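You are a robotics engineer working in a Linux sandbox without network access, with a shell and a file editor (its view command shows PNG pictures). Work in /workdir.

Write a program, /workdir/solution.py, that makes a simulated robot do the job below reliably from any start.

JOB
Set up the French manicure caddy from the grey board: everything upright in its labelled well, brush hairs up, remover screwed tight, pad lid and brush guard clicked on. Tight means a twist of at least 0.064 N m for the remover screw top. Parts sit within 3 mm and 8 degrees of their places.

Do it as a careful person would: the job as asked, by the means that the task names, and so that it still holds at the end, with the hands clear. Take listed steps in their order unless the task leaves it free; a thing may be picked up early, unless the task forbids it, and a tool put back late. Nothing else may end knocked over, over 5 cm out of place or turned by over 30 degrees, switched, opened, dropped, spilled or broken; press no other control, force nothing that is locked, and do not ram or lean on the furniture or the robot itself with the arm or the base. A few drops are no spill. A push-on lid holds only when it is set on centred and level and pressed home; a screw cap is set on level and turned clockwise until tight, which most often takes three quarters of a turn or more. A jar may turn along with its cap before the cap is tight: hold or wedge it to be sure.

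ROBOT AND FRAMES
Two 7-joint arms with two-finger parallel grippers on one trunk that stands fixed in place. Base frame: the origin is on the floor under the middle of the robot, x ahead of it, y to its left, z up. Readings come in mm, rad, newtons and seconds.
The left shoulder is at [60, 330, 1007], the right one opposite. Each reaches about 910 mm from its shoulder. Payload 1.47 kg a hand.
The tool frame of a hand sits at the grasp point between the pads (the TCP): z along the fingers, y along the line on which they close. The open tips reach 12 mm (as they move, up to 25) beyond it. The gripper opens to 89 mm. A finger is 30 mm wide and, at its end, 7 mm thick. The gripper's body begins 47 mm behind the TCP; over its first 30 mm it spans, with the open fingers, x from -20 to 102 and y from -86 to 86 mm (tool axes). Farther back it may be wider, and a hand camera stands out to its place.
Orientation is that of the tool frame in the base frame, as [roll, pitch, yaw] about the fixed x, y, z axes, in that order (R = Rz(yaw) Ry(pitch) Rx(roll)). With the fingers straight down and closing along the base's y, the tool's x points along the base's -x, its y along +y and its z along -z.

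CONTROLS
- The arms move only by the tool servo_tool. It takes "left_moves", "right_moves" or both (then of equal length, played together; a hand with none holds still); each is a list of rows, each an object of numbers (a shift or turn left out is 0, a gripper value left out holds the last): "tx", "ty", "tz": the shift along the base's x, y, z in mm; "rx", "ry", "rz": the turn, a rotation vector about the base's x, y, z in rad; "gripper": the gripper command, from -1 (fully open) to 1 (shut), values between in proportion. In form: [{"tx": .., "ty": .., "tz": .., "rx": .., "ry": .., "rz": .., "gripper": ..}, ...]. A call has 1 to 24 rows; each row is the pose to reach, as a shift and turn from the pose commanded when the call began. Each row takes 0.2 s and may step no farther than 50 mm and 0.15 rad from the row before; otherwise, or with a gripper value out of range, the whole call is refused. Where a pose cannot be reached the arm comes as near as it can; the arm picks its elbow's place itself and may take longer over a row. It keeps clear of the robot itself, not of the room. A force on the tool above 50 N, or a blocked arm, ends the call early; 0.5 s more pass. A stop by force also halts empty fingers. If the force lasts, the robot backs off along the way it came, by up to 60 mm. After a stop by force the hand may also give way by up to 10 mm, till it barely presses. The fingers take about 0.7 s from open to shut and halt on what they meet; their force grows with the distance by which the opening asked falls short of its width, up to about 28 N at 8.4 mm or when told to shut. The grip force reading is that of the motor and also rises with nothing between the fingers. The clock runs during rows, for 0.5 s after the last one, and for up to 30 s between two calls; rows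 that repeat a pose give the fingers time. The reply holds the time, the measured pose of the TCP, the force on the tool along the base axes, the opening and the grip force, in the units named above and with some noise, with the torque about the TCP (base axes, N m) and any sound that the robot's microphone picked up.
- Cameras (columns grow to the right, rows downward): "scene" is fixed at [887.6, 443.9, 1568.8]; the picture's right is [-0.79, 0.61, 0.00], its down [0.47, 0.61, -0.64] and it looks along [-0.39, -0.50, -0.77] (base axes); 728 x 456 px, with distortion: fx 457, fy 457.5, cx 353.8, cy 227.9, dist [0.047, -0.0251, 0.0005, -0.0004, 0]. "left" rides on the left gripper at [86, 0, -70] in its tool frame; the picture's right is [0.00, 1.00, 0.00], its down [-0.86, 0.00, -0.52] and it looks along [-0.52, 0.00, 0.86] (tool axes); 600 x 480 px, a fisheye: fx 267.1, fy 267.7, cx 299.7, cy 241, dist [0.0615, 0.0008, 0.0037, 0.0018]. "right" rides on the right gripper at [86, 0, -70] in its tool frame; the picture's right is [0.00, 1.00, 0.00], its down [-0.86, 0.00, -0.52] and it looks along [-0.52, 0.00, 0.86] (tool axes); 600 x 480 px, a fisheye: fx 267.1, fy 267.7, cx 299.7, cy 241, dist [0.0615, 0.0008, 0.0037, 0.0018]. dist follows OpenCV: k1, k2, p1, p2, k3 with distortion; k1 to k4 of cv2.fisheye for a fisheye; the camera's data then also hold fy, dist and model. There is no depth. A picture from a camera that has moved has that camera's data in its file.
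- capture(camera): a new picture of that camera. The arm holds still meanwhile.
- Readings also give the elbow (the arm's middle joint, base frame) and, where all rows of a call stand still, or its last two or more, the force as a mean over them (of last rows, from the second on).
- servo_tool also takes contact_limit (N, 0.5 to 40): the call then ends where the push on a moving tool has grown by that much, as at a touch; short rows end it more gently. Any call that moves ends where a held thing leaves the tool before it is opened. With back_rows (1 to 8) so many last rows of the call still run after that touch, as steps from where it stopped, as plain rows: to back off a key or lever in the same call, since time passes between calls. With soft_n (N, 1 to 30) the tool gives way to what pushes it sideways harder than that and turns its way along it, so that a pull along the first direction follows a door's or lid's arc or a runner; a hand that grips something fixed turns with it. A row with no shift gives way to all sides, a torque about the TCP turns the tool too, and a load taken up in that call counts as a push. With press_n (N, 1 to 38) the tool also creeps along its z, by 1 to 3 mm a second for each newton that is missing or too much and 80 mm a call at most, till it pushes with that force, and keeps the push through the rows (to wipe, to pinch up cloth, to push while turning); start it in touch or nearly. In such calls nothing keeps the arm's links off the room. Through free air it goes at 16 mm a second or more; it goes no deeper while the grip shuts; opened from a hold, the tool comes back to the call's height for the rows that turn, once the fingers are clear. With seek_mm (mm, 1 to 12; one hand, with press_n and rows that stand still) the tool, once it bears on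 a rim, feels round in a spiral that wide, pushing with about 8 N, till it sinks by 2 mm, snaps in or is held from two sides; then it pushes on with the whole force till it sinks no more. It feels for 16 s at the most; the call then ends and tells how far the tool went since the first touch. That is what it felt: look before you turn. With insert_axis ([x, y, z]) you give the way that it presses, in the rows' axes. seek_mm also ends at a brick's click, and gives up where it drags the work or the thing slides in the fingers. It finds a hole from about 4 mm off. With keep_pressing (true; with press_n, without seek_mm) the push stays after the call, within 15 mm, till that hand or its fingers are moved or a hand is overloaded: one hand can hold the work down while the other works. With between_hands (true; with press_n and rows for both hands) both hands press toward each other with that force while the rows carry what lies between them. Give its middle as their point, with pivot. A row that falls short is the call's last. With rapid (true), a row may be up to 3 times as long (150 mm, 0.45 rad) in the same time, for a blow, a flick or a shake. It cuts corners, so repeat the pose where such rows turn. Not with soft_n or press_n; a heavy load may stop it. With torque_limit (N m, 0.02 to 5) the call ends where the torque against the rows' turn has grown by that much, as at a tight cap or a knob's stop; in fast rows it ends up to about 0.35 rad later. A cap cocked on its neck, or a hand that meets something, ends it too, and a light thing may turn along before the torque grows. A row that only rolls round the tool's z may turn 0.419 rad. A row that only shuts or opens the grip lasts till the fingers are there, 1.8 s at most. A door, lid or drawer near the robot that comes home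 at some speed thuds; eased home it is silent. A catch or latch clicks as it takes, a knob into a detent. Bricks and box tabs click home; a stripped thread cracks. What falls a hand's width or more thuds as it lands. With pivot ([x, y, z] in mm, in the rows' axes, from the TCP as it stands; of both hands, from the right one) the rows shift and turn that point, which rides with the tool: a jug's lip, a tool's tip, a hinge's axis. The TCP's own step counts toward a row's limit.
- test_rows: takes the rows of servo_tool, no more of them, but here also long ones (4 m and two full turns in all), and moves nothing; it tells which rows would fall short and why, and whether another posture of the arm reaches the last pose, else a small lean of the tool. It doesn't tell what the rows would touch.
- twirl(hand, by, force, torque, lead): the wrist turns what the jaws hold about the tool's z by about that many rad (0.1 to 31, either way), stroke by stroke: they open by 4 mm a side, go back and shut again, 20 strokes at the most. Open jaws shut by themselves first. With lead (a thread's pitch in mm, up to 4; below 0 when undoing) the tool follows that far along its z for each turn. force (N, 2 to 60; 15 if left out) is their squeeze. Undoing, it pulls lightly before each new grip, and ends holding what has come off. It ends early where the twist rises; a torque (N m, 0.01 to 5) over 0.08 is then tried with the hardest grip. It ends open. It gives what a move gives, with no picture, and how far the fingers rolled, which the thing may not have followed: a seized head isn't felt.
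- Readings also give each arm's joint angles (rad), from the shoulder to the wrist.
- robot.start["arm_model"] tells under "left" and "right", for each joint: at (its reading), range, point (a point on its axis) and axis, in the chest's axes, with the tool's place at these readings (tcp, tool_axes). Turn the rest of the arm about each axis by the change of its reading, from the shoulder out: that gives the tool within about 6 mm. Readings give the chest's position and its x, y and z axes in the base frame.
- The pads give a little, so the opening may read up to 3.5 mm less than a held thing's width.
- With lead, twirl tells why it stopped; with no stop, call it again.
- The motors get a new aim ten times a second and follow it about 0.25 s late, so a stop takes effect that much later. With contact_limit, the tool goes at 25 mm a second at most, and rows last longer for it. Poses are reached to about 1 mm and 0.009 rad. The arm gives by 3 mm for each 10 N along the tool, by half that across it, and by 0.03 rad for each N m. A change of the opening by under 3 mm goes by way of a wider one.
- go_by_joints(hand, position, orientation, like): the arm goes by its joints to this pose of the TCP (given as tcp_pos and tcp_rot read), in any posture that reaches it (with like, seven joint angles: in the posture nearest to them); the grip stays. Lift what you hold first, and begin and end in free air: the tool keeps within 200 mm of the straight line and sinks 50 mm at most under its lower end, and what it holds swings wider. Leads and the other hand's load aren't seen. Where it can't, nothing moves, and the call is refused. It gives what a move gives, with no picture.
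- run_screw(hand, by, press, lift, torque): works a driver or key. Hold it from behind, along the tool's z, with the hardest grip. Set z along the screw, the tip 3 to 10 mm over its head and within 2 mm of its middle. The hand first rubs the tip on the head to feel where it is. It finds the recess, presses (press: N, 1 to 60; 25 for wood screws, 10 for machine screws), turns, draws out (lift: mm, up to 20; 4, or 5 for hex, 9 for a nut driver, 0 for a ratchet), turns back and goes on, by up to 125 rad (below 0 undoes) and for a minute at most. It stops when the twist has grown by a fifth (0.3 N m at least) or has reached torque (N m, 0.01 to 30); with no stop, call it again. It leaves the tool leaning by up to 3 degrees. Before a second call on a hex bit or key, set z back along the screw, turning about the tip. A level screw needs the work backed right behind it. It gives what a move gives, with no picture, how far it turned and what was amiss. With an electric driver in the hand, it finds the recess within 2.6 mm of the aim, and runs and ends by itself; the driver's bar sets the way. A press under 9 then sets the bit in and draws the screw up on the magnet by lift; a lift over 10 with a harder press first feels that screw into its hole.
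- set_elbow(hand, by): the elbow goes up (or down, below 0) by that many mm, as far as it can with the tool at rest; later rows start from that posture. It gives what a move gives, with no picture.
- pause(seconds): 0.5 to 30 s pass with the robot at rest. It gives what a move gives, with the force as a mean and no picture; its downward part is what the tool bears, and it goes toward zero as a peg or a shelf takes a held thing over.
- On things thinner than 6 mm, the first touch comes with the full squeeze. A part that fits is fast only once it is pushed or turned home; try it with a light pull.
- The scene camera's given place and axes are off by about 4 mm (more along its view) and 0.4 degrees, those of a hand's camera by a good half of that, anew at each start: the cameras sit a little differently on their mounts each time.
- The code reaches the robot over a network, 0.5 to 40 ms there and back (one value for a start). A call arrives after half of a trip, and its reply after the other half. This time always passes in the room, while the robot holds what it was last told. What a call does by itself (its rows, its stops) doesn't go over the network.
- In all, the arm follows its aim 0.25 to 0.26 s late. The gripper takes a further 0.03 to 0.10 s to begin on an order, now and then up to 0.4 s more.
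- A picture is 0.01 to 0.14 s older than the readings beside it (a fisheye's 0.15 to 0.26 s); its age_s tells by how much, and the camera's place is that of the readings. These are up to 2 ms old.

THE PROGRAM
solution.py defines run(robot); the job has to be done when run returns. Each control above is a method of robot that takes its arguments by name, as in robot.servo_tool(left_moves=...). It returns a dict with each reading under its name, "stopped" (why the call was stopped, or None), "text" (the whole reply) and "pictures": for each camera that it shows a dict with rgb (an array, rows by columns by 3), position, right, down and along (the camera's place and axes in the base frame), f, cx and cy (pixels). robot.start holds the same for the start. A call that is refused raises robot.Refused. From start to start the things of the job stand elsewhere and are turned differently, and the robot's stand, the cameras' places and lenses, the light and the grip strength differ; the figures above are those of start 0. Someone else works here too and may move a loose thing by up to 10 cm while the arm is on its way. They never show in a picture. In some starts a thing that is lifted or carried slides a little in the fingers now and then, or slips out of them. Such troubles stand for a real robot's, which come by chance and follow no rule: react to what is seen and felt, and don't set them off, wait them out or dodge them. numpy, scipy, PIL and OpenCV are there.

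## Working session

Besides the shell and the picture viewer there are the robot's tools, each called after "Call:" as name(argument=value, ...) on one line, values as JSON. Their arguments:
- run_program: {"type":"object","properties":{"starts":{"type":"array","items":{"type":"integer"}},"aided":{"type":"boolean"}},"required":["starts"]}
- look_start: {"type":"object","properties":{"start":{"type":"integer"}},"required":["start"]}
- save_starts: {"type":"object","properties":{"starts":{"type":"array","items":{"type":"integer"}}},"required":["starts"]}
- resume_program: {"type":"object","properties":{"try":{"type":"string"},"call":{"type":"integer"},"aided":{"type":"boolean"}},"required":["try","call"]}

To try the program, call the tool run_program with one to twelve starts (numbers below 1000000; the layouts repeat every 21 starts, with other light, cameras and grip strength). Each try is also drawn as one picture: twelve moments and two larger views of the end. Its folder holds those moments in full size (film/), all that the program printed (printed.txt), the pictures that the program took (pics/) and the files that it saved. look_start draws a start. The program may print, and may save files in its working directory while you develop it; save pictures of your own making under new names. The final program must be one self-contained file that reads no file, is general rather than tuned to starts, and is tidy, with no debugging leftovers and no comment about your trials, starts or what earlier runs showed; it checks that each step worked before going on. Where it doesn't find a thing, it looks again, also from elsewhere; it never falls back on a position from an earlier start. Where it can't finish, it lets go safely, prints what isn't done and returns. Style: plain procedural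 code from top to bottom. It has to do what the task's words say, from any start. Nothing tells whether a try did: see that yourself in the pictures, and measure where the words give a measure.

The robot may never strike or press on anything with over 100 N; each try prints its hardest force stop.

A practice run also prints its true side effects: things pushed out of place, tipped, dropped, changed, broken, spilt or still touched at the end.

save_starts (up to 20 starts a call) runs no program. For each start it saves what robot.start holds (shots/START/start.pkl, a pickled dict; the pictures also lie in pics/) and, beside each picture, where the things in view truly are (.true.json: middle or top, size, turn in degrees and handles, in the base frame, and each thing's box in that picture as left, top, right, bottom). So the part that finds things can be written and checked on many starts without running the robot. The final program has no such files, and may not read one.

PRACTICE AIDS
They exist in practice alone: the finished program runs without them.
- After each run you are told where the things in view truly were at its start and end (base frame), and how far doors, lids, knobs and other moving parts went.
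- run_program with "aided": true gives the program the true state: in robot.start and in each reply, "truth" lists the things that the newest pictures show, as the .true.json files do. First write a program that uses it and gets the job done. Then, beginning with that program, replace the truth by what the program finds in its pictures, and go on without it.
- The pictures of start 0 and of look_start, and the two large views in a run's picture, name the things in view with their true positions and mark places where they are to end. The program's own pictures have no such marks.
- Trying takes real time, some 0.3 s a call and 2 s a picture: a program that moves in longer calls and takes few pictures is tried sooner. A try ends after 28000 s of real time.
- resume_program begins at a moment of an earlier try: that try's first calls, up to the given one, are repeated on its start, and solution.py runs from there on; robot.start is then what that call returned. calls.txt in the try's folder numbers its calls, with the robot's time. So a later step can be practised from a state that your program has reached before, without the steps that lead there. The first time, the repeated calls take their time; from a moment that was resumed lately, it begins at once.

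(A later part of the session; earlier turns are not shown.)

Call:
run_program(starts=[111,112,113,114,115,116,117,118])

```text
start 111: the program ran to its end; ended at 719 s after 524 calls; force stops 0; side effects: none; picture: runs/024_start111/film.png
truly, at the start (base frame, mm): new white polish middle [571.0, 401.0, 794.0], turned -120.0 degrees; new top coat middle [600.0, 217.0, 800.0], turned 102.0 degrees; new base coat middle [547.0, 223.0, 800.0], turned 141.0 degrees; new pink polish middle [546.0, 375.0, 774.0], turned 3.0 degrees; new remover middle [440.0, -122.0, 815.0], turned 10.0 degrees; dip cup middle [423.0, 144.0, 777.0], turned -11.0 degrees; pad tub middle [629.0, -277.0, 792.0], turned 142.0 degrees; filbert brush middle [470.0, 195.0, 781.0], turned 2.0 degrees; remover screw top middle [626.0, -180.0, 775.0], turned -127.0 degrees; pad tub lid middle [613.0, -395.0, 772.0], turned 116.0 degrees; brush guard middle [502.0, 168.0, 789.0], turned -128.0 degrees; grey work board middle [550.0, 0.0, 771.0], turned -90.0 degrees; caddy block middle [597.0, 0.0, 781.0], turned -90.0 degrees
truly, at the end (base frame, mm): new white polish middle [641.0, -33.0, 814.0], turned -160.0 degrees; new top coat middle [641.0, -99.0, 814.0], turned 71.0 degrees; new base coat middle [641.0, 99.0, 814.0], turned 131.0 degrees; new pink polish middle [640.0, 32.0, 814.0], turned -92.0 degrees; new remover middle [571.0, 101.0, 829.0], turned 31.0 degrees; dip cup middle [571.0, 33.0, 800.0], turned 29.0 degrees; pad tub middle [573.0, -94.0, 806.0], turned 155.0 degrees; filbert brush middle [571.0, -25.0, 848.0], turned -10.0 degrees; remover screw top middle [571.0, 101.0, 873.0], turned -37.0 degrees; pad tub lid middle [573.0,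 -94.0, 836.0], turned 167.0 degrees; brush guard middle [571.0, -25.0, 912.0], turned -146.0 degrees
truly, parts that move: clean-up brush bristles turns from -65 (shut) to 65 (open) degrees: 0 at the start, 0 to 0 on the way, 0 at the end; sanding bit turns from 0 (shut) to 360 (open) degrees: -0 at the start, -0 to -0 on the way, -0 at the end; electric nail file switch turns from -12 (shut) to 12 (open) degrees: -12 at the start, -12 to -12 on the way, -12 at the end
base coat: left hand, to its place
white polish: left hand, to its place
top coat: left hand, to its place
pink polish: left hand, to its place
remover: left hand, to its place
dip cup: right hand, to its place
pad tub: right hand, to its place
brush: left hand, to its place
screw top: right hand, to its place
pad lid: right hand, to its place
brush guard: left hand, to its place
The caddy is set up.

start 112: the program ran to its end; ended at 770 s after 531 calls; force stops 0; side effects: none; picture: runs/024_start112/film.png
truly, at the start (base frame, mm): new white polish middle [648.0, 306.0, 800.0], turned -78.0 degrees; new top coat middle [592.0, 505.0, 794.0], turned 53.0 degrees; new base coat middle [503.0, 146.0, 800.0], turned 120.0 degrees; new pink polish middle [565.0, 467.0, 774.0], turned 38.0 degrees; new remover middle [673.0, -121.0, 815.0], turned 83.0 degrees; dip cup middle [466.0, 258.0, 773.0], turned -92.0 degrees; pad tub middle [631.0, -205.0, 792.0], turned 31.0 degrees; filbert brush middle [519.0, 295.0, 781.0], turned 2.0 degrees; remover screw top middle [501.0, -22.0, 775.0], turned -179.0 degrees; pad tub lid middle [513.0, -163.0, 778.0], turned 119.0 degrees; brush guard middle [690.0, -192.0, 789.0], turned 104.0 degrees; grey work board middle [600.0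, 100.0, 771.0], turned -90.0 degrees; caddy block middle [647.0, 100.0, 781.0], turned -90.0 degrees
truly, at the end (base frame, mm): new white polish middle [690.0, 66.0, 814.0], turned -98.0 degrees; new top coat middle [691.0, 2.0, 814.0], turned 9.0 degrees; new base coat middle [690.0, 199.0, 814.0], turned 130.0 degrees; new pink polish middle [691.0, 134.0, 814.0], turned -1.0 degrees; new remover middle [620.0, 200.0, 829.0], turned 84.0 degrees; dip cup middle [621.0, 132.0, 800.0], turned -118.0 degrees; pad tub middle [624.0, 6.0, 806.0], turned 52.0 degrees; filbert brush middle [621.0, 76.0, 849.0], turned 2.0 degrees; remover screw top middle [620.0, 200.0, 873.0], turned -173.0 degrees; pad tub lid middle [624.0, 6.0, 836.0], turned 139.0 degrees; brush guard middle [620.0, 76.0, 912.0], turned 129.0 degrees
truly, parts that move: clean-up brush bristles turns from -65 (shut) to 65 (open) degrees: 0 at the start, 0 to 0 on the way, 0 at the end; sanding bit turns from 0 (shut) to 360 (open) degrees: -0 at the start, -0 to -0 on the way, -0 at the end; electric nail file switch turns from -12 (shut) to 12 (open) degrees: -12 at the start, -12 to -12 on the way, -12 at the end
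base coat: left hand, to its place
white polish: left hand, to its place
top coat: left hand, to its place
pink polish: left hand, to its place
remover: left hand, to its place
dip cup: left hand, to its place
pad tub: right hand, to its place
brush: left hand, to its place
screw top: left hand, to its place
pad lid: right hand, to its place
brush guard: right hand, to its place
The caddy is set up.

start 113: the program ran to its end; ended at 1083 s after 838 calls; force stops 0; side effects: none; picture: runs/024_start113/film.png
truly, at the start (base frame, mm): new white polish middle [331.0, 295.0, 800.0], turned 63.0 degrees; new top coat middle [389.0, 417.0, 800.0], turned 14.0 degrees; new base coat middle [532.0, 467.0, 794.0], turned 8.0 degrees; new pink polish middle [547.0, 379.0, 800.0], turned -94.0 degrees; new remover middle [542.0, -301.0, 781.0], turned 2.0 degrees; dip cup middle [382.0, -85.0, 779.0], turned -47.0 degrees; pad tub middle [410.0, -241.0, 789.0], turned -4.0 degrees; filbert brush middle [370.0, 295.0, 781.0], turned 2.0 degrees; remover screw top middle [318.0, 229.0, 772.0], turned 96.0 degrees; pad tub lid middle [366.0, -156.0, 778.0], turned -165.0 degrees; brush guard middle [423.0, 285.0, 789.0], turned 127.0 degrees; caddy block middle [497.0, 100.0, 781.0], turned -90.0 degrees; grey work board middle [450.0, 100.0, 771.0], turned -90.0 degrees; clean-up brush middle [642.0, 6.0, 764.0], turned 58.0 degrees; practice nail with the white peg middle [645.0, 325.0, 784.0], turned -90.0 degrees; practice nail with the black peg middle [645.0, 281.0, 784.0], turned -85.0 degrees
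truly, at the end (base frame, mm): new white polish middle [540.0, 66.0, 814.0], turned 43.0 degrees; new top coat middle [540.0, 0.0, 814.0], turned -25.0 degrees; new base coat middle [540.0, 199.0, 814.0], turned -32.0 degrees; new pink polish middle [540.0, 134.0, 814.0], turned -124.0 degrees; new remover middle [542.0, -301.0, 781.0], turned 2.0 degrees; dip cup middle [471.0, 133.0, 800.0], turned -24.0 degrees; pad tub middle [473.0, 6.0, 806.0], turned 6.0 degrees; filbert brush middle [471.0, 75.0, 849.0], turned -66.0 degrees; remover screw top middle [318.0, 229.0, 772.0], turned 96.0 degrees; pad tub lid middle [366.0, -156.0, 778.0], turned -165.0 degrees; brush guard middle [472.0, 74.0, 912.0], turned 122.0 degrees; emery board middle [602.0, -330.0, 766.0], turned -89.0 degrees; practice nail with the green peg middle [645.0, 413.0, 784.0], turned -97.0 degrees; emery board middle [627.0, -333.0, 766.0], turned -91.0 degrees; practice nail with the blue peg middle [645.0, 369.0, 784.0], turned -93.0 degrees; right table drawer middle [493.0, -330.0, 660.0], slid to 0.0 (shut 0.0, open 300.0)
truly, parts that move: right table drawer slides from 0 (shut) to 300 (open) mm: 0 at the start, 0 to 0 on the way, 0 at the end; clean-up brush bristles turns from -65 (shut) to 65 (open) degrees: 0 at the start, 0 to 0 on the way, 0 at the end; sanding bit turns from 0 (shut) to 360 (open) degrees: -0 at the start, -0 to -0 on the way, -0 at the end; electric nail file switch turns from -12 (shut) to 12 (open) degrees: -12 at the start, -12 to -12 on the way, -12 at the end
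base coat: left hand, to its place
pink polish: left hand, to its place
white polish: left hand, to its place
top coat: left hand, to its place
dip cup: right hand, to its place
Trouble: the fingers did not hold the dip cup
dip cup: right hand, to its place
pad tub: right hand, to its place
Trouble: the pad tub is not where it was put
brush: left hand, to its place
brush guard: left hand, to its place
the white polish is no longer in its place
Not done: remover, pad lid, pad tub, white polish, screw top

start 114: the program ran to its end; ended at 755 s after 542 calls; force stops 0; side effects: none; picture: runs/024_start114/film.png
truly, at the start (base frame, mm): new white polish middle [591.0, 424.0, 774.0], turned 139.0 degrees; new top coat middle [441.0, 119.0, 800.0], turned -115.0 degrees; new base coat middle [576.0, 323.0, 800.0], turned 149.0 degrees; new pink polish middle [554.0, 446.0, 794.0], turned -134.0 degrees; new remover middle [411.0, -63.0, 815.0], turned 107.0 degrees; dip cup middle [367.0, 212.0, 776.0], turned 92.0 degrees; pad tub middle [556.0, -144.0, 792.0], turned -23.0 degrees; filbert brush middle [420.0, 245.0, 781.0], turned 2.0 degrees; remover screw top middle [462.0, -132.0, 775.0], turned 43.0 degrees; pad tub lid middle [416.0, -253.0, 778.0], turned 74.0 degrees; brush guard middle [510.0, 231.0, 789.0], turned 65.0 degrees; caddy block middle [547.0, 50.0, 781.0], turned -90.0 degrees; grey work board middle [500.0, 50.0, 771.0], turned -90.0 degrees; clean-up brush middle [692.0, -44.0, 764.0], turned 58.0 degrees; practice nail with the black peg middle [695.0, 231.0, 784.0], turned -85.0 degrees; practice nail with the gold peg middle [695.0, 187.0, 784.0], turned -85.0 degrees
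truly, at the end (base frame, mm): new white polish middle [590.0, 18.0, 814.0], turned -161.0 degrees; new top coat middle [591.0, -50.0, 814.0], turned -135.0 degrees; new base coat middle [591.0, 149.0, 814.0], turned 128.0 degrees; new pink polish middle [590.0, 83.0, 814.0], turned -174.0 degrees; new remover middle [521.0, 150.0, 829.0], turned 117.0 degrees; dip cup middle [522.0, 82.0, 800.0], turned 52.0 degrees; pad tub middle [524.0, -44.0, 806.0], turned -13.0 degrees; filbert brush middle [521.0, 25.0, 848.0], turned -10.0 degrees; remover screw top middle [521.0, 150.0, 873.0], turned 65.0 degrees; pad tub lid middle [524.0, -44.0, 836.0], turned 104.0 degrees; brush guard middle [521.0, 25.0, 912.0], turned 78.0 degrees; emery board middle [652.0, -380.0, 766.0], turned -89.0 degrees; emery board middle [677.0, -383.0, 766.0], turned -91.0 degrees; sanding bit middle [675.0, 505.0, 771.0], turned to -0.0 degrees (shut 0.0, open 360.0); practice nail with the green peg middle [695.0, 363.0, 784.0], turned -97.0 degrees
truly, parts that move: clean-up brush bristles turns from -65 (shut) to 65 (open) degrees: 0 at the start, 0 to 0 on the way, 0 at the end; right table drawer slides from 0 (shut) to 300 (open) mm: 0 at the start, 0 to 0 on the way, 0 at the end; left table drawer slides from 0 (shut) to 300 (open) mm: 0 at the start, 0 to 0 on the way, 0 at the end; sanding bit turns from 0 (shut) to 360 (open) degrees: -0 at the start, -0 to -0 on the way, -0 at the end; electric nail file switch turns from -12 (shut) to 12 (open) degrees: -12 at the start, -12 to -12 on the way, -12 at the end
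base coat: left hand, to its place
pink polish: left hand, to its place
top coat: right hand, to its place
white polish: left hand, to a free spot
white polish: right hand, to its place
remover: left hand, to its place
dip cup: left hand, to its place
pad tub: right hand, to its place
brush: left hand, to its place
screw top: left hand, to its place
pad lid: right hand, to its place
brush guard: left hand, to its place
The caddy is set up.

start 115: the program ran to its end; ended at 766 s after 581 calls; force stops 0; side effects: none; picture: runs/024_start115/film.png
truly, at the start (base frame, mm): new white polish middle [379.0, 451.0, 794.0], turned 105.0 degrees; new top coat middle [434.0, 346.0, 800.0], turned -98.0 degrees; new base coat middle [535.0, 316.0, 800.0], turned 64.0 degrees; new pink polish middle [515.0, 493.0, 794.0], turned -140.0 degrees; new remover middle [487.0, -93.0, 815.0], turned 149.0 degrees; dip cup middle [332.0, 71.0, 779.0], turned 93.0 degrees; pad tub middle [339.0, -61.0, 792.0], turned -82.0 degrees; filbert brush middle [369.0, 295.0, 781.0], turned 2.0 degrees; remover screw top middle [342.0, 22.0, 775.0], turned -63.0 degrees; pad tub lid middle [468.0, -290.0, 772.0], turned 127.0 degrees; brush guard middle [400.0, 178.0, 789.0], turned -12.0 degrees; caddy block middle [497.0, 100.0, 781.0], turned -90.0 degrees; grey work board middle [450.0, 100.0, 771.0], turned -90.0 degrees; clean-up brush middle [642.0, 6.0, 764.0], turned 58.0 degrees; cotton pad middle [688.0, 62.0, 761.0], its own corners [[667.0, 82.0, 761.0], [667.0, 41.0, 761.0], [708.0, 41.0, 761.0], [708.0, 82.0, 761.0]], 100% lying open; clean-up brush bristles middle [689.0, 80.0, 766.0], turned to 0.0 degrees (shut -65.0, open 65.0)
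truly, at the end (base frame, mm): new white polish middle [540.0, 67.0, 814.0], turned 51.0 degrees; new top coat middle [541.0, 1.0, 814.0], turned -128.0 degrees; new base coat middle [541.0, 199.0, 814.0], turned 43.0 degrees; new pink polish middle [541.0, 133.0, 814.0], turned -66.0 degrees; new remover middle [471.0, 201.0, 829.0], turned 158.0 degrees; dip cup middle [471.0, 133.0, 800.0], turned 73.0 degrees; pad tub middle [473.0, 8.0, 806.0], turned -72.0 degrees; filbert brush middle [472.0, 75.0, 849.0], turned 44.0 degrees; remover screw top middle [471.0, 201.0, 873.0], turned -45.0 degrees; pad tub lid middle [473.0, 8.0, 836.0], turned 157.0 degrees; brush guard middle [473.0, 74.0, 912.0], turned -15.0 degrees; emery board middle [602.0, -330.0, 766.0], turned -89.0 degrees; practice nail with the green peg middle [645.0, 413.0, 784.0], turned -97.0 degrees; practice nail with the blue peg middle [645.0, 369.0, 784.0], turned -93.0 degrees; emery board middle [627.0, -333.0, 766.0], turned -91.0 degrees; practice nail with the white peg middle [645.0, 325.0, 784.0], turned -90.0 degrees
truly, parts that move: clean-up brush bristles turns from -65 (shut) to 65 (open) degrees: 0 at the start, 0 to 0 on the way, 0 at the end; right table drawer slides from 0 (shut) to 300 (open) mm: 0 at the start, 0 to 0 on the way, 0 at the end; sanding bit turns from 0 (shut) to 360 (open) degrees: -0 at the start, -0 to -0 on the way, -0 at the end; electric nail file switch turns from -12 (shut) to 12 (open) degrees: -12 at the start, -12 to -12 on the way, -12 at the end
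base coat: left hand, to its place
pink polish: left hand, to its place
Trouble: the left arm was stopped: stopped in row 9 (left hand): the held thing left the tool; the commanded pose is now the measured one
white polish: left hand, to its place
top coat: left hand, to its place
pink polish: left hand, to its place
remover: left hand, to its place
dip cup: right hand, to its place
pad tub: left hand, to its place
Trouble: the pad tub is not where it was put
brush: left hand, to its place
screw top: left hand, to its place
pad lid: right hand, to its place
brush guard: left hand, to its place
The caddy is set up.

start 116: the program ran to its end; ended at 711 s after 511 calls; force stops 0; side effects: none; picture: runs/024_start116/film.png
truly, at the start (base frame, mm): new white polish middle [515.0, -23.0, 800.0], turned 28.0 degrees; new top coat middle [558.0, 213.0, 800.0], turned 177.0 degrees; new base coat middle [654.0, 269.0, 794.0], turned 106.0 degrees; new pink polish middle [580.0, 144.0, 800.0], turned -123.0 degrees; new remover middle [642.0, -344.0, 815.0], turned -10.0 degrees; dip cup middle [605.0, -284.0, 779.0], turned -14.0 degrees; pad tub middle [650.0, -427.0, 791.0], turned 124.0 degrees; filbert brush middle [519.0, 95.0, 781.0], turned 2.0 degrees; remover screw top middle [510.0, -127.0, 775.0], turned 25.0 degrees; pad tub lid middle [503.0, -389.0, 778.0], turned 125.0 degrees; brush guard middle [457.0, -136.0, 783.0], turned -133.0 degrees; grey work board middle [600.0, -100.0, 771.0], turned -90.0 degrees; caddy block middle [647.0, -100.0, 781.0], turned -90.0 degrees; practice nail with the black peg middle [795.0, 81.0, 784.0], turned -85.0 degrees; practice nail with the gold peg middle [795.0, 37.0, 784.0],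 turned -85.0 degrees; practice nail with the white peg middle [795.0, 125.0, 784.0], turned -90.0 degrees
truly, at the end (base frame, mm): new white polish middle [690.0, -133.0, 814.0], turned 18.0 degrees; new top coat middle [690.0, -199.0, 814.0], turned 137.0 degrees; new base coat middle [690.0, -1.0, 814.0], turned 86.0 degrees; new pink polish middle [690.0, -66.0, 814.0], turned -144.0 degrees; new remover middle [621.0, 1.0, 829.0], turned 5.0 degrees; dip cup middle [622.0, -67.0, 800.0], turned 86.0 degrees; pad tub middle [624.0, -193.0, 806.0], turned -156.0 degrees; filbert brush middle [621.0, -125.0, 848.0], turned 31.0 degrees; remover screw top middle [621.0, 1.0, 873.0], turned -12.0 degrees; pad tub lid middle [624.0, -193.0, 836.0], turned 175.0 degrees; brush guard middle [621.0, -125.0, 912.0], turned -140.0 degrees
truly, parts that move: clean-up brush bristles turns from -65 (shut) to 65 (open) degrees: 0 at the start, 0 to 0 on the way, 0 at the end; sanding bit turns from 0 (shut) to 360 (open) degrees: -0 at the start, -0 to -0 on the way, -0 at the end; electric nail file switch turns from -12 (shut) to 12 (open) degrees: -12 at the start, -12 to -12 on the way, -12 at the end
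base coat: left hand, to its place
pink polish: right hand, to its place
white polish: right hand, to its place
top coat: right hand, to its place
remover: right hand, to its place
dip cup: right hand, to its place
pad tub: right hand, to its place
brush: right hand, to its place
screw top: right hand, to its place
pad lid: right hand, to its place
brush guard: right hand, to its place
The caddy is set up.

start 117: the program ran to its end; ended at 715 s after 516 calls; force stops 0; side effects: none; picture: runs/024_start117/film.png
truly, at the start (base frame, mm): new white polish middle [662.0, 250.0, 800.0], turned 165.0 degrees; new top coat middle [674.0, 317.0, 800.0], turned 3.0 degrees; new base coat middle [587.0, 365.0, 794.0], turned 36.0 degrees; new pink polish middle [581.0, 242.0, 800.0], turned 5.0 degrees; new remover middle [611.0, -387.0, 809.0], turned -107.0 degrees; dip cup middle [473.0, -14.0, 777.0], turned -150.0 degrees; pad tub middle [571.0, -305.0, 792.0], turned -36.0 degrees; filbert brush middle [520.0, 195.0, 781.0], turned 2.0 degrees; remover screw top middle [627.0, 187.0, 775.0], turned 1.0 degrees; pad tub lid middle [520.0, 67.0, 778.0], turned -88.0 degrees; brush guard middle [459.0, 118.0, 783.0], turned -41.0 degrees; grey work board middle [600.0, 0.0, 771.0], turned -90.0 degrees; caddy block middle [647.0, 0.0, 781.0], turned -90.0 degrees
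truly, at the end (base frame, mm): new white polish middle [691.0, -33.0, 814.0], turned 145.0 degrees; new top coat middle [691.0, -99.0, 814.0], turned -28.0 degrees; new base coat middle [691.0, 99.0, 814.0], turned 16.0 degrees; new pink polish middle [691.0, 33.0, 814.0], turned -15.0 degrees; new remover middle [621.0, 100.0, 829.0], turned -70.0 degrees; dip cup middle [622.0, 33.0, 800.0], turned 158.0 degrees; pad tub middle [624.0, -94.0, 806.0], turned -13.0 degrees; filbert brush middle [621.0, -26.0, 848.0], turned -1.0 degrees; remover screw top middle [621.0, 100.0, 873.0], turned -72.0 degrees; pad tub lid middle [624.0, -94.0, 836.0], turned -98.0 degrees; brush guard middle [621.0, -26.0, 912.0], turned -61.0 degrees
truly, parts that move: clean-up brush bristles turns from -65 (shut) to 65 (open) degrees: 0 at the start, 0 to 0 on the way, 0 at the end; sanding bit turns from 0 (shut) to 360 (open) degrees: -0 at the start, -0 to -0 on the way, -0 at the end; electric nail file switch turns from -12 (shut) to 12 (open) degrees: -12 at the start, -12 to -12 on the way, -12 at the end
base coat: left hand, to its place
pink polish: left hand, to its place
white polish: left hand, to its place
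top coat: left hand, to its place
remover: right hand, to its place
dip cup: left hand, to its place
pad tub: right hand, to its place
brush: left hand, to its place
screw top: left hand, to its place
pad lid: right hand, to its place
brush guard: right hand, to its place
The caddy is set up.

start 118: the program ran to its end; ended at 746 s after 524 calls; force stops 0; side effects: none; picture: runs/024_start118/film.png
truly, at the start (base frame, mm): new white polish middle [631.0, 431.0, 775.0], turned -1.0 degrees; new top coat middle [548.0, 273.0, 800.0], turned 19.0 degrees; new base coat middle [443.0, -16.0, 800.0], turned -93.0 degrees; new pink polish middle [517.0, 444.0, 794.0], turned -165.0 degrees; new remover middle [439.0, -164.0, 815.0], turned 110.0 degrees; dip cup middle [424.0, 271.0, 777.0], turned -89.0 degrees; pad tub middle [586.0, -249.0, 792.0], turned -172.0 degrees; filbert brush middle [470.0, 245.0, 781.0], turned 2.0 degrees; remover screw top middle [439.0, 104.0, 775.0], turned 75.0 degrees; pad tub lid middle [457.0, -235.0, 778.0], turned -92.0 degrees; brush guard middle [577.0, -106.0, 789.0], turned -176.0 degrees; grey work board middle [550.0, 50.0, 771.0], turned -90.0 degrees; caddy block middle [597.0, 50.0, 781.0], turned -90.0 degrees
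truly, at the end (base frame, mm): new white polish middle [641.0, 16.0, 814.0], turned -63.0 degrees; new top coat middle [640.0, -50.0, 814.0], turned -1.0 degrees; new base coat middle [640.0, 148.0, 814.0], turned -73.0 degrees; new pink polish middle [641.0, 82.0, 814.0], turned 165.0 degrees; new remover middle [571.0, 150.0, 829.0], turned 130.0 degrees; dip cup middle [572.0, 83.0, 800.0], turned -59.0 degrees; pad tub middle [573.0, -44.0, 806.0], turned -134.0 degrees; filbert brush middle [571.0, 25.0, 848.0], turned -8.0 degrees; remover screw top middle [571.0, 150.0, 873.0], turned 75.0 degrees; pad tub lid middle [573.0, -44.0, 836.0], turned -61.0 degrees; brush guard middle [571.0, 25.0, 912.0], turned -115.0 degrees
truly, parts that move: clean-up brush bristles turns from -65 (shut) to 65 (open) degrees: 0 at the start, 0 to 0 on the way, 0 at the end; sanding bit turns from 0 (shut) to 360 (open) degrees: -0 at the start, -0 to -0 on the way, -0 at the end; electric nail file switch turns from -12 (shut) to 12 (open) degrees: -12 at the start, -12 to -12 on the way, -12 at the end
Trouble: go_by_joints was refused: it found no way there; nothing moved
base coat: left hand, to its place
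pink polish: left hand, to its place
top coat: left hand, to its place
white polish: left hand, to its place
remover: left hand, to its place
dip cup: right hand, to its place
pad tub: right hand, to its place
brush: left hand, to its place
screw top: left hand, to its place
pad lid: right hand, to its place
brush guard: left hand, to its place
The caddy is set up.
```

```bash
cd /workdir; ls runs/024_start113/pics | grep png | sed 's/.png//; s/_left/l/; s/_right/r/' | tr '\n' ' '
```

```text
000l 000r 000_scene 009l 013r 019r 022r 026r 029r 033r 039r 043r 046r 051r 054r 059l 063l 067l 070l 074l 080l 083l 087l 090l 095l 100r 103r 106r 110r 113r 116r 121l 125l 128l 131l 137l 141l 146r 149r 152r 155r 159r 162r 167l 170l 173l 176l 180l 183l 186l 189l 196l 200l 213l 214r 224l 225r 230r 234r 237r 240r 243r 248l 251l 254l 257l 261l 266r 269r 272r 275r 278r 283r 287l 290l 294l 297l 300l 303l 306l 309l 316l 319l 332l 333r 342l 343r 350l 353l 367l 368r 379l 380r 388l 391l 405l 406r 417l 418r 425r 428r 439r 443r 446r 449r 452r 455r 460r 463r 476r 477l 489r 490l 497r 500r 512r 513l 526r 527l 532r 535r 538r 542r 545r 549l 553l 556l 559l 562l 566l 570r 573r 576r 579r 582r 585r 589r 592r 596l 599l 602l 605l 608l 611l 614l 617l 627l 630l 644l 645r 653l 654r 661r 664r 667r 671r 674r 677r 681l 684l 687l 690l 694l 698r 701r 705r 708r 711r 714r 717r 721r 725l 728l 731l 734l 738l 741l 744l 747l 753l 756l 770l 771r 782l 783r 789l 792l 796r 800r 805r 808r 811r 815r 818r 822l 825l 828l 831l 836l 840l 845r 848r 851r 854r 857r 860r 863r 867r 871l 874l 877l 880l 883l 886l 890l 893l 
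```

View /workdir/runs/024_start113/film.png

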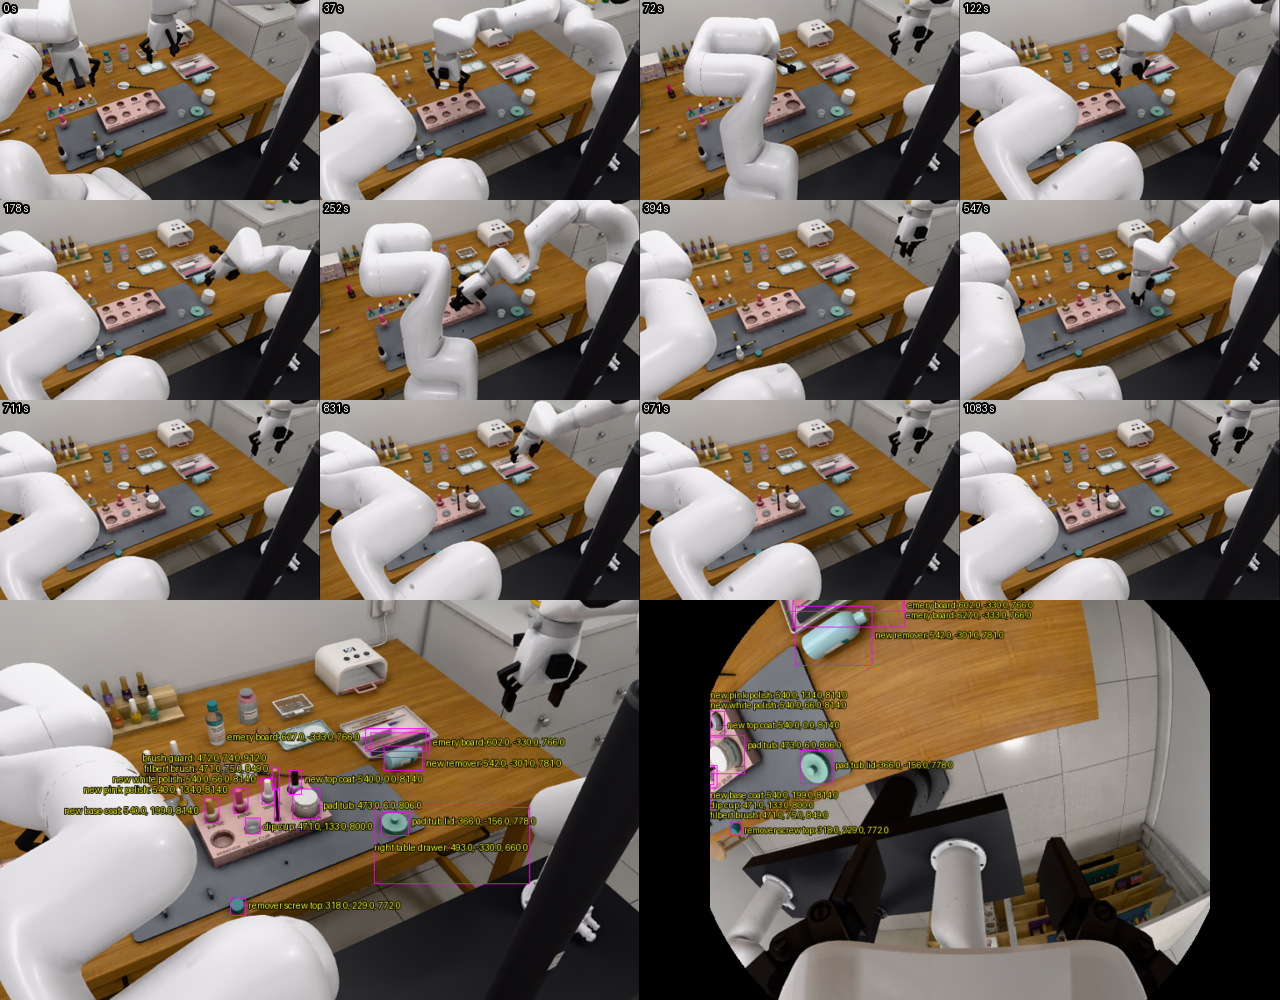

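```bash
cd /workdir; ls; ls runs | tail -20; wc -l src/*.py solution.py; cat dev/offline.py; cat dev/t37.py
```

```text
__pycache__
dev
mont.py
pics
prog.py
runs
shots
solution.py
src
start0
truth_all.txt
tt.py
021_start101
021_start102
022_start103
022_start104
022_start105
022_start106
022_start107
022_start108
022_start109
022_start110
023_start106
023_start107
024_start111
024_start112
024_start113
024_start114
024_start115
024_start116
024_start117
024_start118
   214 src/10_base.py
   110 src/20_view.py
    86 src/30_caddy.py
   136 src/40_parts.py
   275 src/50_find.py
   321 src/60_move.py
   178 src/70_plan.py
   192 src/80_look.py
   344 src/90_job.py
  1856 solution.py
  3712 total
"""Views of an unaided run, rebuilt from its picture files."""
from data import *
def tool_of(f):
    d=json.load(open(f[:-4]+'.json')); R=Rotation.from_matrix(np.array([d['right'],d['down'],d['along']]).T@CAMERA_AXES.T).as_matrix()
    return d,(np.array(d['position'])-R@CAMERA_AT,R)
def pic_view(f,other=None,w=89,wo=20):
    d,t=tool_of(f); hand=f[:-4].split('_')[-1]; d['rgb']=cv2.imread(f)[...,::-1].copy()
    far=(np.array([330,420*SIDE[OTHER[hand]],1030.]),FINGERS_DOWN)
    return make_view(d,hand,{hand:t,OTHER[hand]:tool_of(other)[1] if other else far},{hand:w,OTHER[hand]:wo})
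def setup(run,caddy):
    S.mount={h:np.zeros(6) for h in HANDS}; S.places={}; S.gain={}; S.sure={}; S.fastened=set(); S.tries=dict.fromkeys(PROFILES,0); S.load=None
    F=sorted([f for f in glob.glob(run+'/pics/*.png') if not os.path.basename(f).startswith('000_')],key=lambda f:int(os.path.basename(f).split('_')[0]))
    V=[pic_view(f) for f in F[:24]]; S.caddy=np.r_[caddy,796,0.]
    print(fit_caddy(V, np.array([5, 5, 5, 0.05]), (8, 6, 3, 2, 2), np.array([0.5, 0.5, 0.5, 1, 1, 1])),S.caddy,S.mount)
    balance_colours(V[2:]); return V
def align(V):
    fit_caddy(V, np.array([1, 1, 0.5, 0.003]), (3, 2)); caddy=S.caddy
    for view in V:
        fit_caddy([view], np.array([0.5, 0.5, 0.3, 0.0001]), (2,))
        view.eye, S.caddy = view.eye - (S.caddy - caddy)[:3], caddy
from offline import *
run='/workdir/runs/022_start107'; setup(run,[547,50]); P=run+'/pics/'
S.places={n:goal_of(n) for n in WELLS if n not in('brush','pad tub')}
S.places['pad tub']=(np.array([430,-372,760.]),UP); S.places['screw top']=(np.array([514,-303,760.]),UP)
ims=[]
for f in ('354_right','357_right','384_right','388_right','407_right','430_right'):
    v=pic_view(P+f+'.png',None,74,89); pl,m=examine('screw top',[S.places['screw top']],[v])
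    print(f,v.eye,np.linalg.norm(middle_of('screw top')-v.eye),visible('screw top',v),m,pl,fit_part('screw top',S.places['screw top'],[v],np.array([4,4,6]),.12)[1])
    im=v.image[...,::-1].copy(); im[v.free==0]//=2
    for q in project(v,part_outline('screw top',S.places['screw top'],v.eye)[0]): cv2.circle(im,tuple(np.int32(q+.5).tolist()),0,(0,0,255),-1)
    ims.append(im)
tile(ims,3,'/tmp/a.png')
ims=[]
for f in ('357_right','384_right','430_right'):
    v=pic_view(P+f+'.png',None,74,89); pl,s=fit_part('screw top',S.places['screw top'],[v],np.array([4,4,6]),.12)
    pts,tan,out=part_outline('screw top',pl,v.eye); found,normal,con=find_edges(v,pts,tan,out,2)
    print(len(pts),np.round((pts-pl[0])@pl[1]),((found-project(v,pts))*normal).sum(1),con)
    c=project(v,pl[0]+17*UP); z=10; x0,y0=np.int32(c-30); M=np.array([[z,0,-x0*z+(z-1)/2],[0,z,-y0*z+(z-1)/2]],float)
    im=cv2.warpAffine(v.image[...,::-1].copy(),M,(600,600),flags=cv2.INTER_CUBIC)
    for q,r in zip(project(v,pts),found):
        cv2.circle(im,tuple(np.int32(M@np.r_[q,1]+.5).tolist()),2,(0,0,255),-1); cv2.circle(im,tuple(np.int32(M@np.r_[r,1]+.5).tolist()),2,(0,0,0),-1)
    ims.append(im); r,g,b=sample(v.image,c[None])[0]*S.gain['right']; l=(r+g+b)/3+15; print(np.log(l/115),(r-g)/l,(b-g)/l)
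tile(ims,3,'/tmp/a.png')
```

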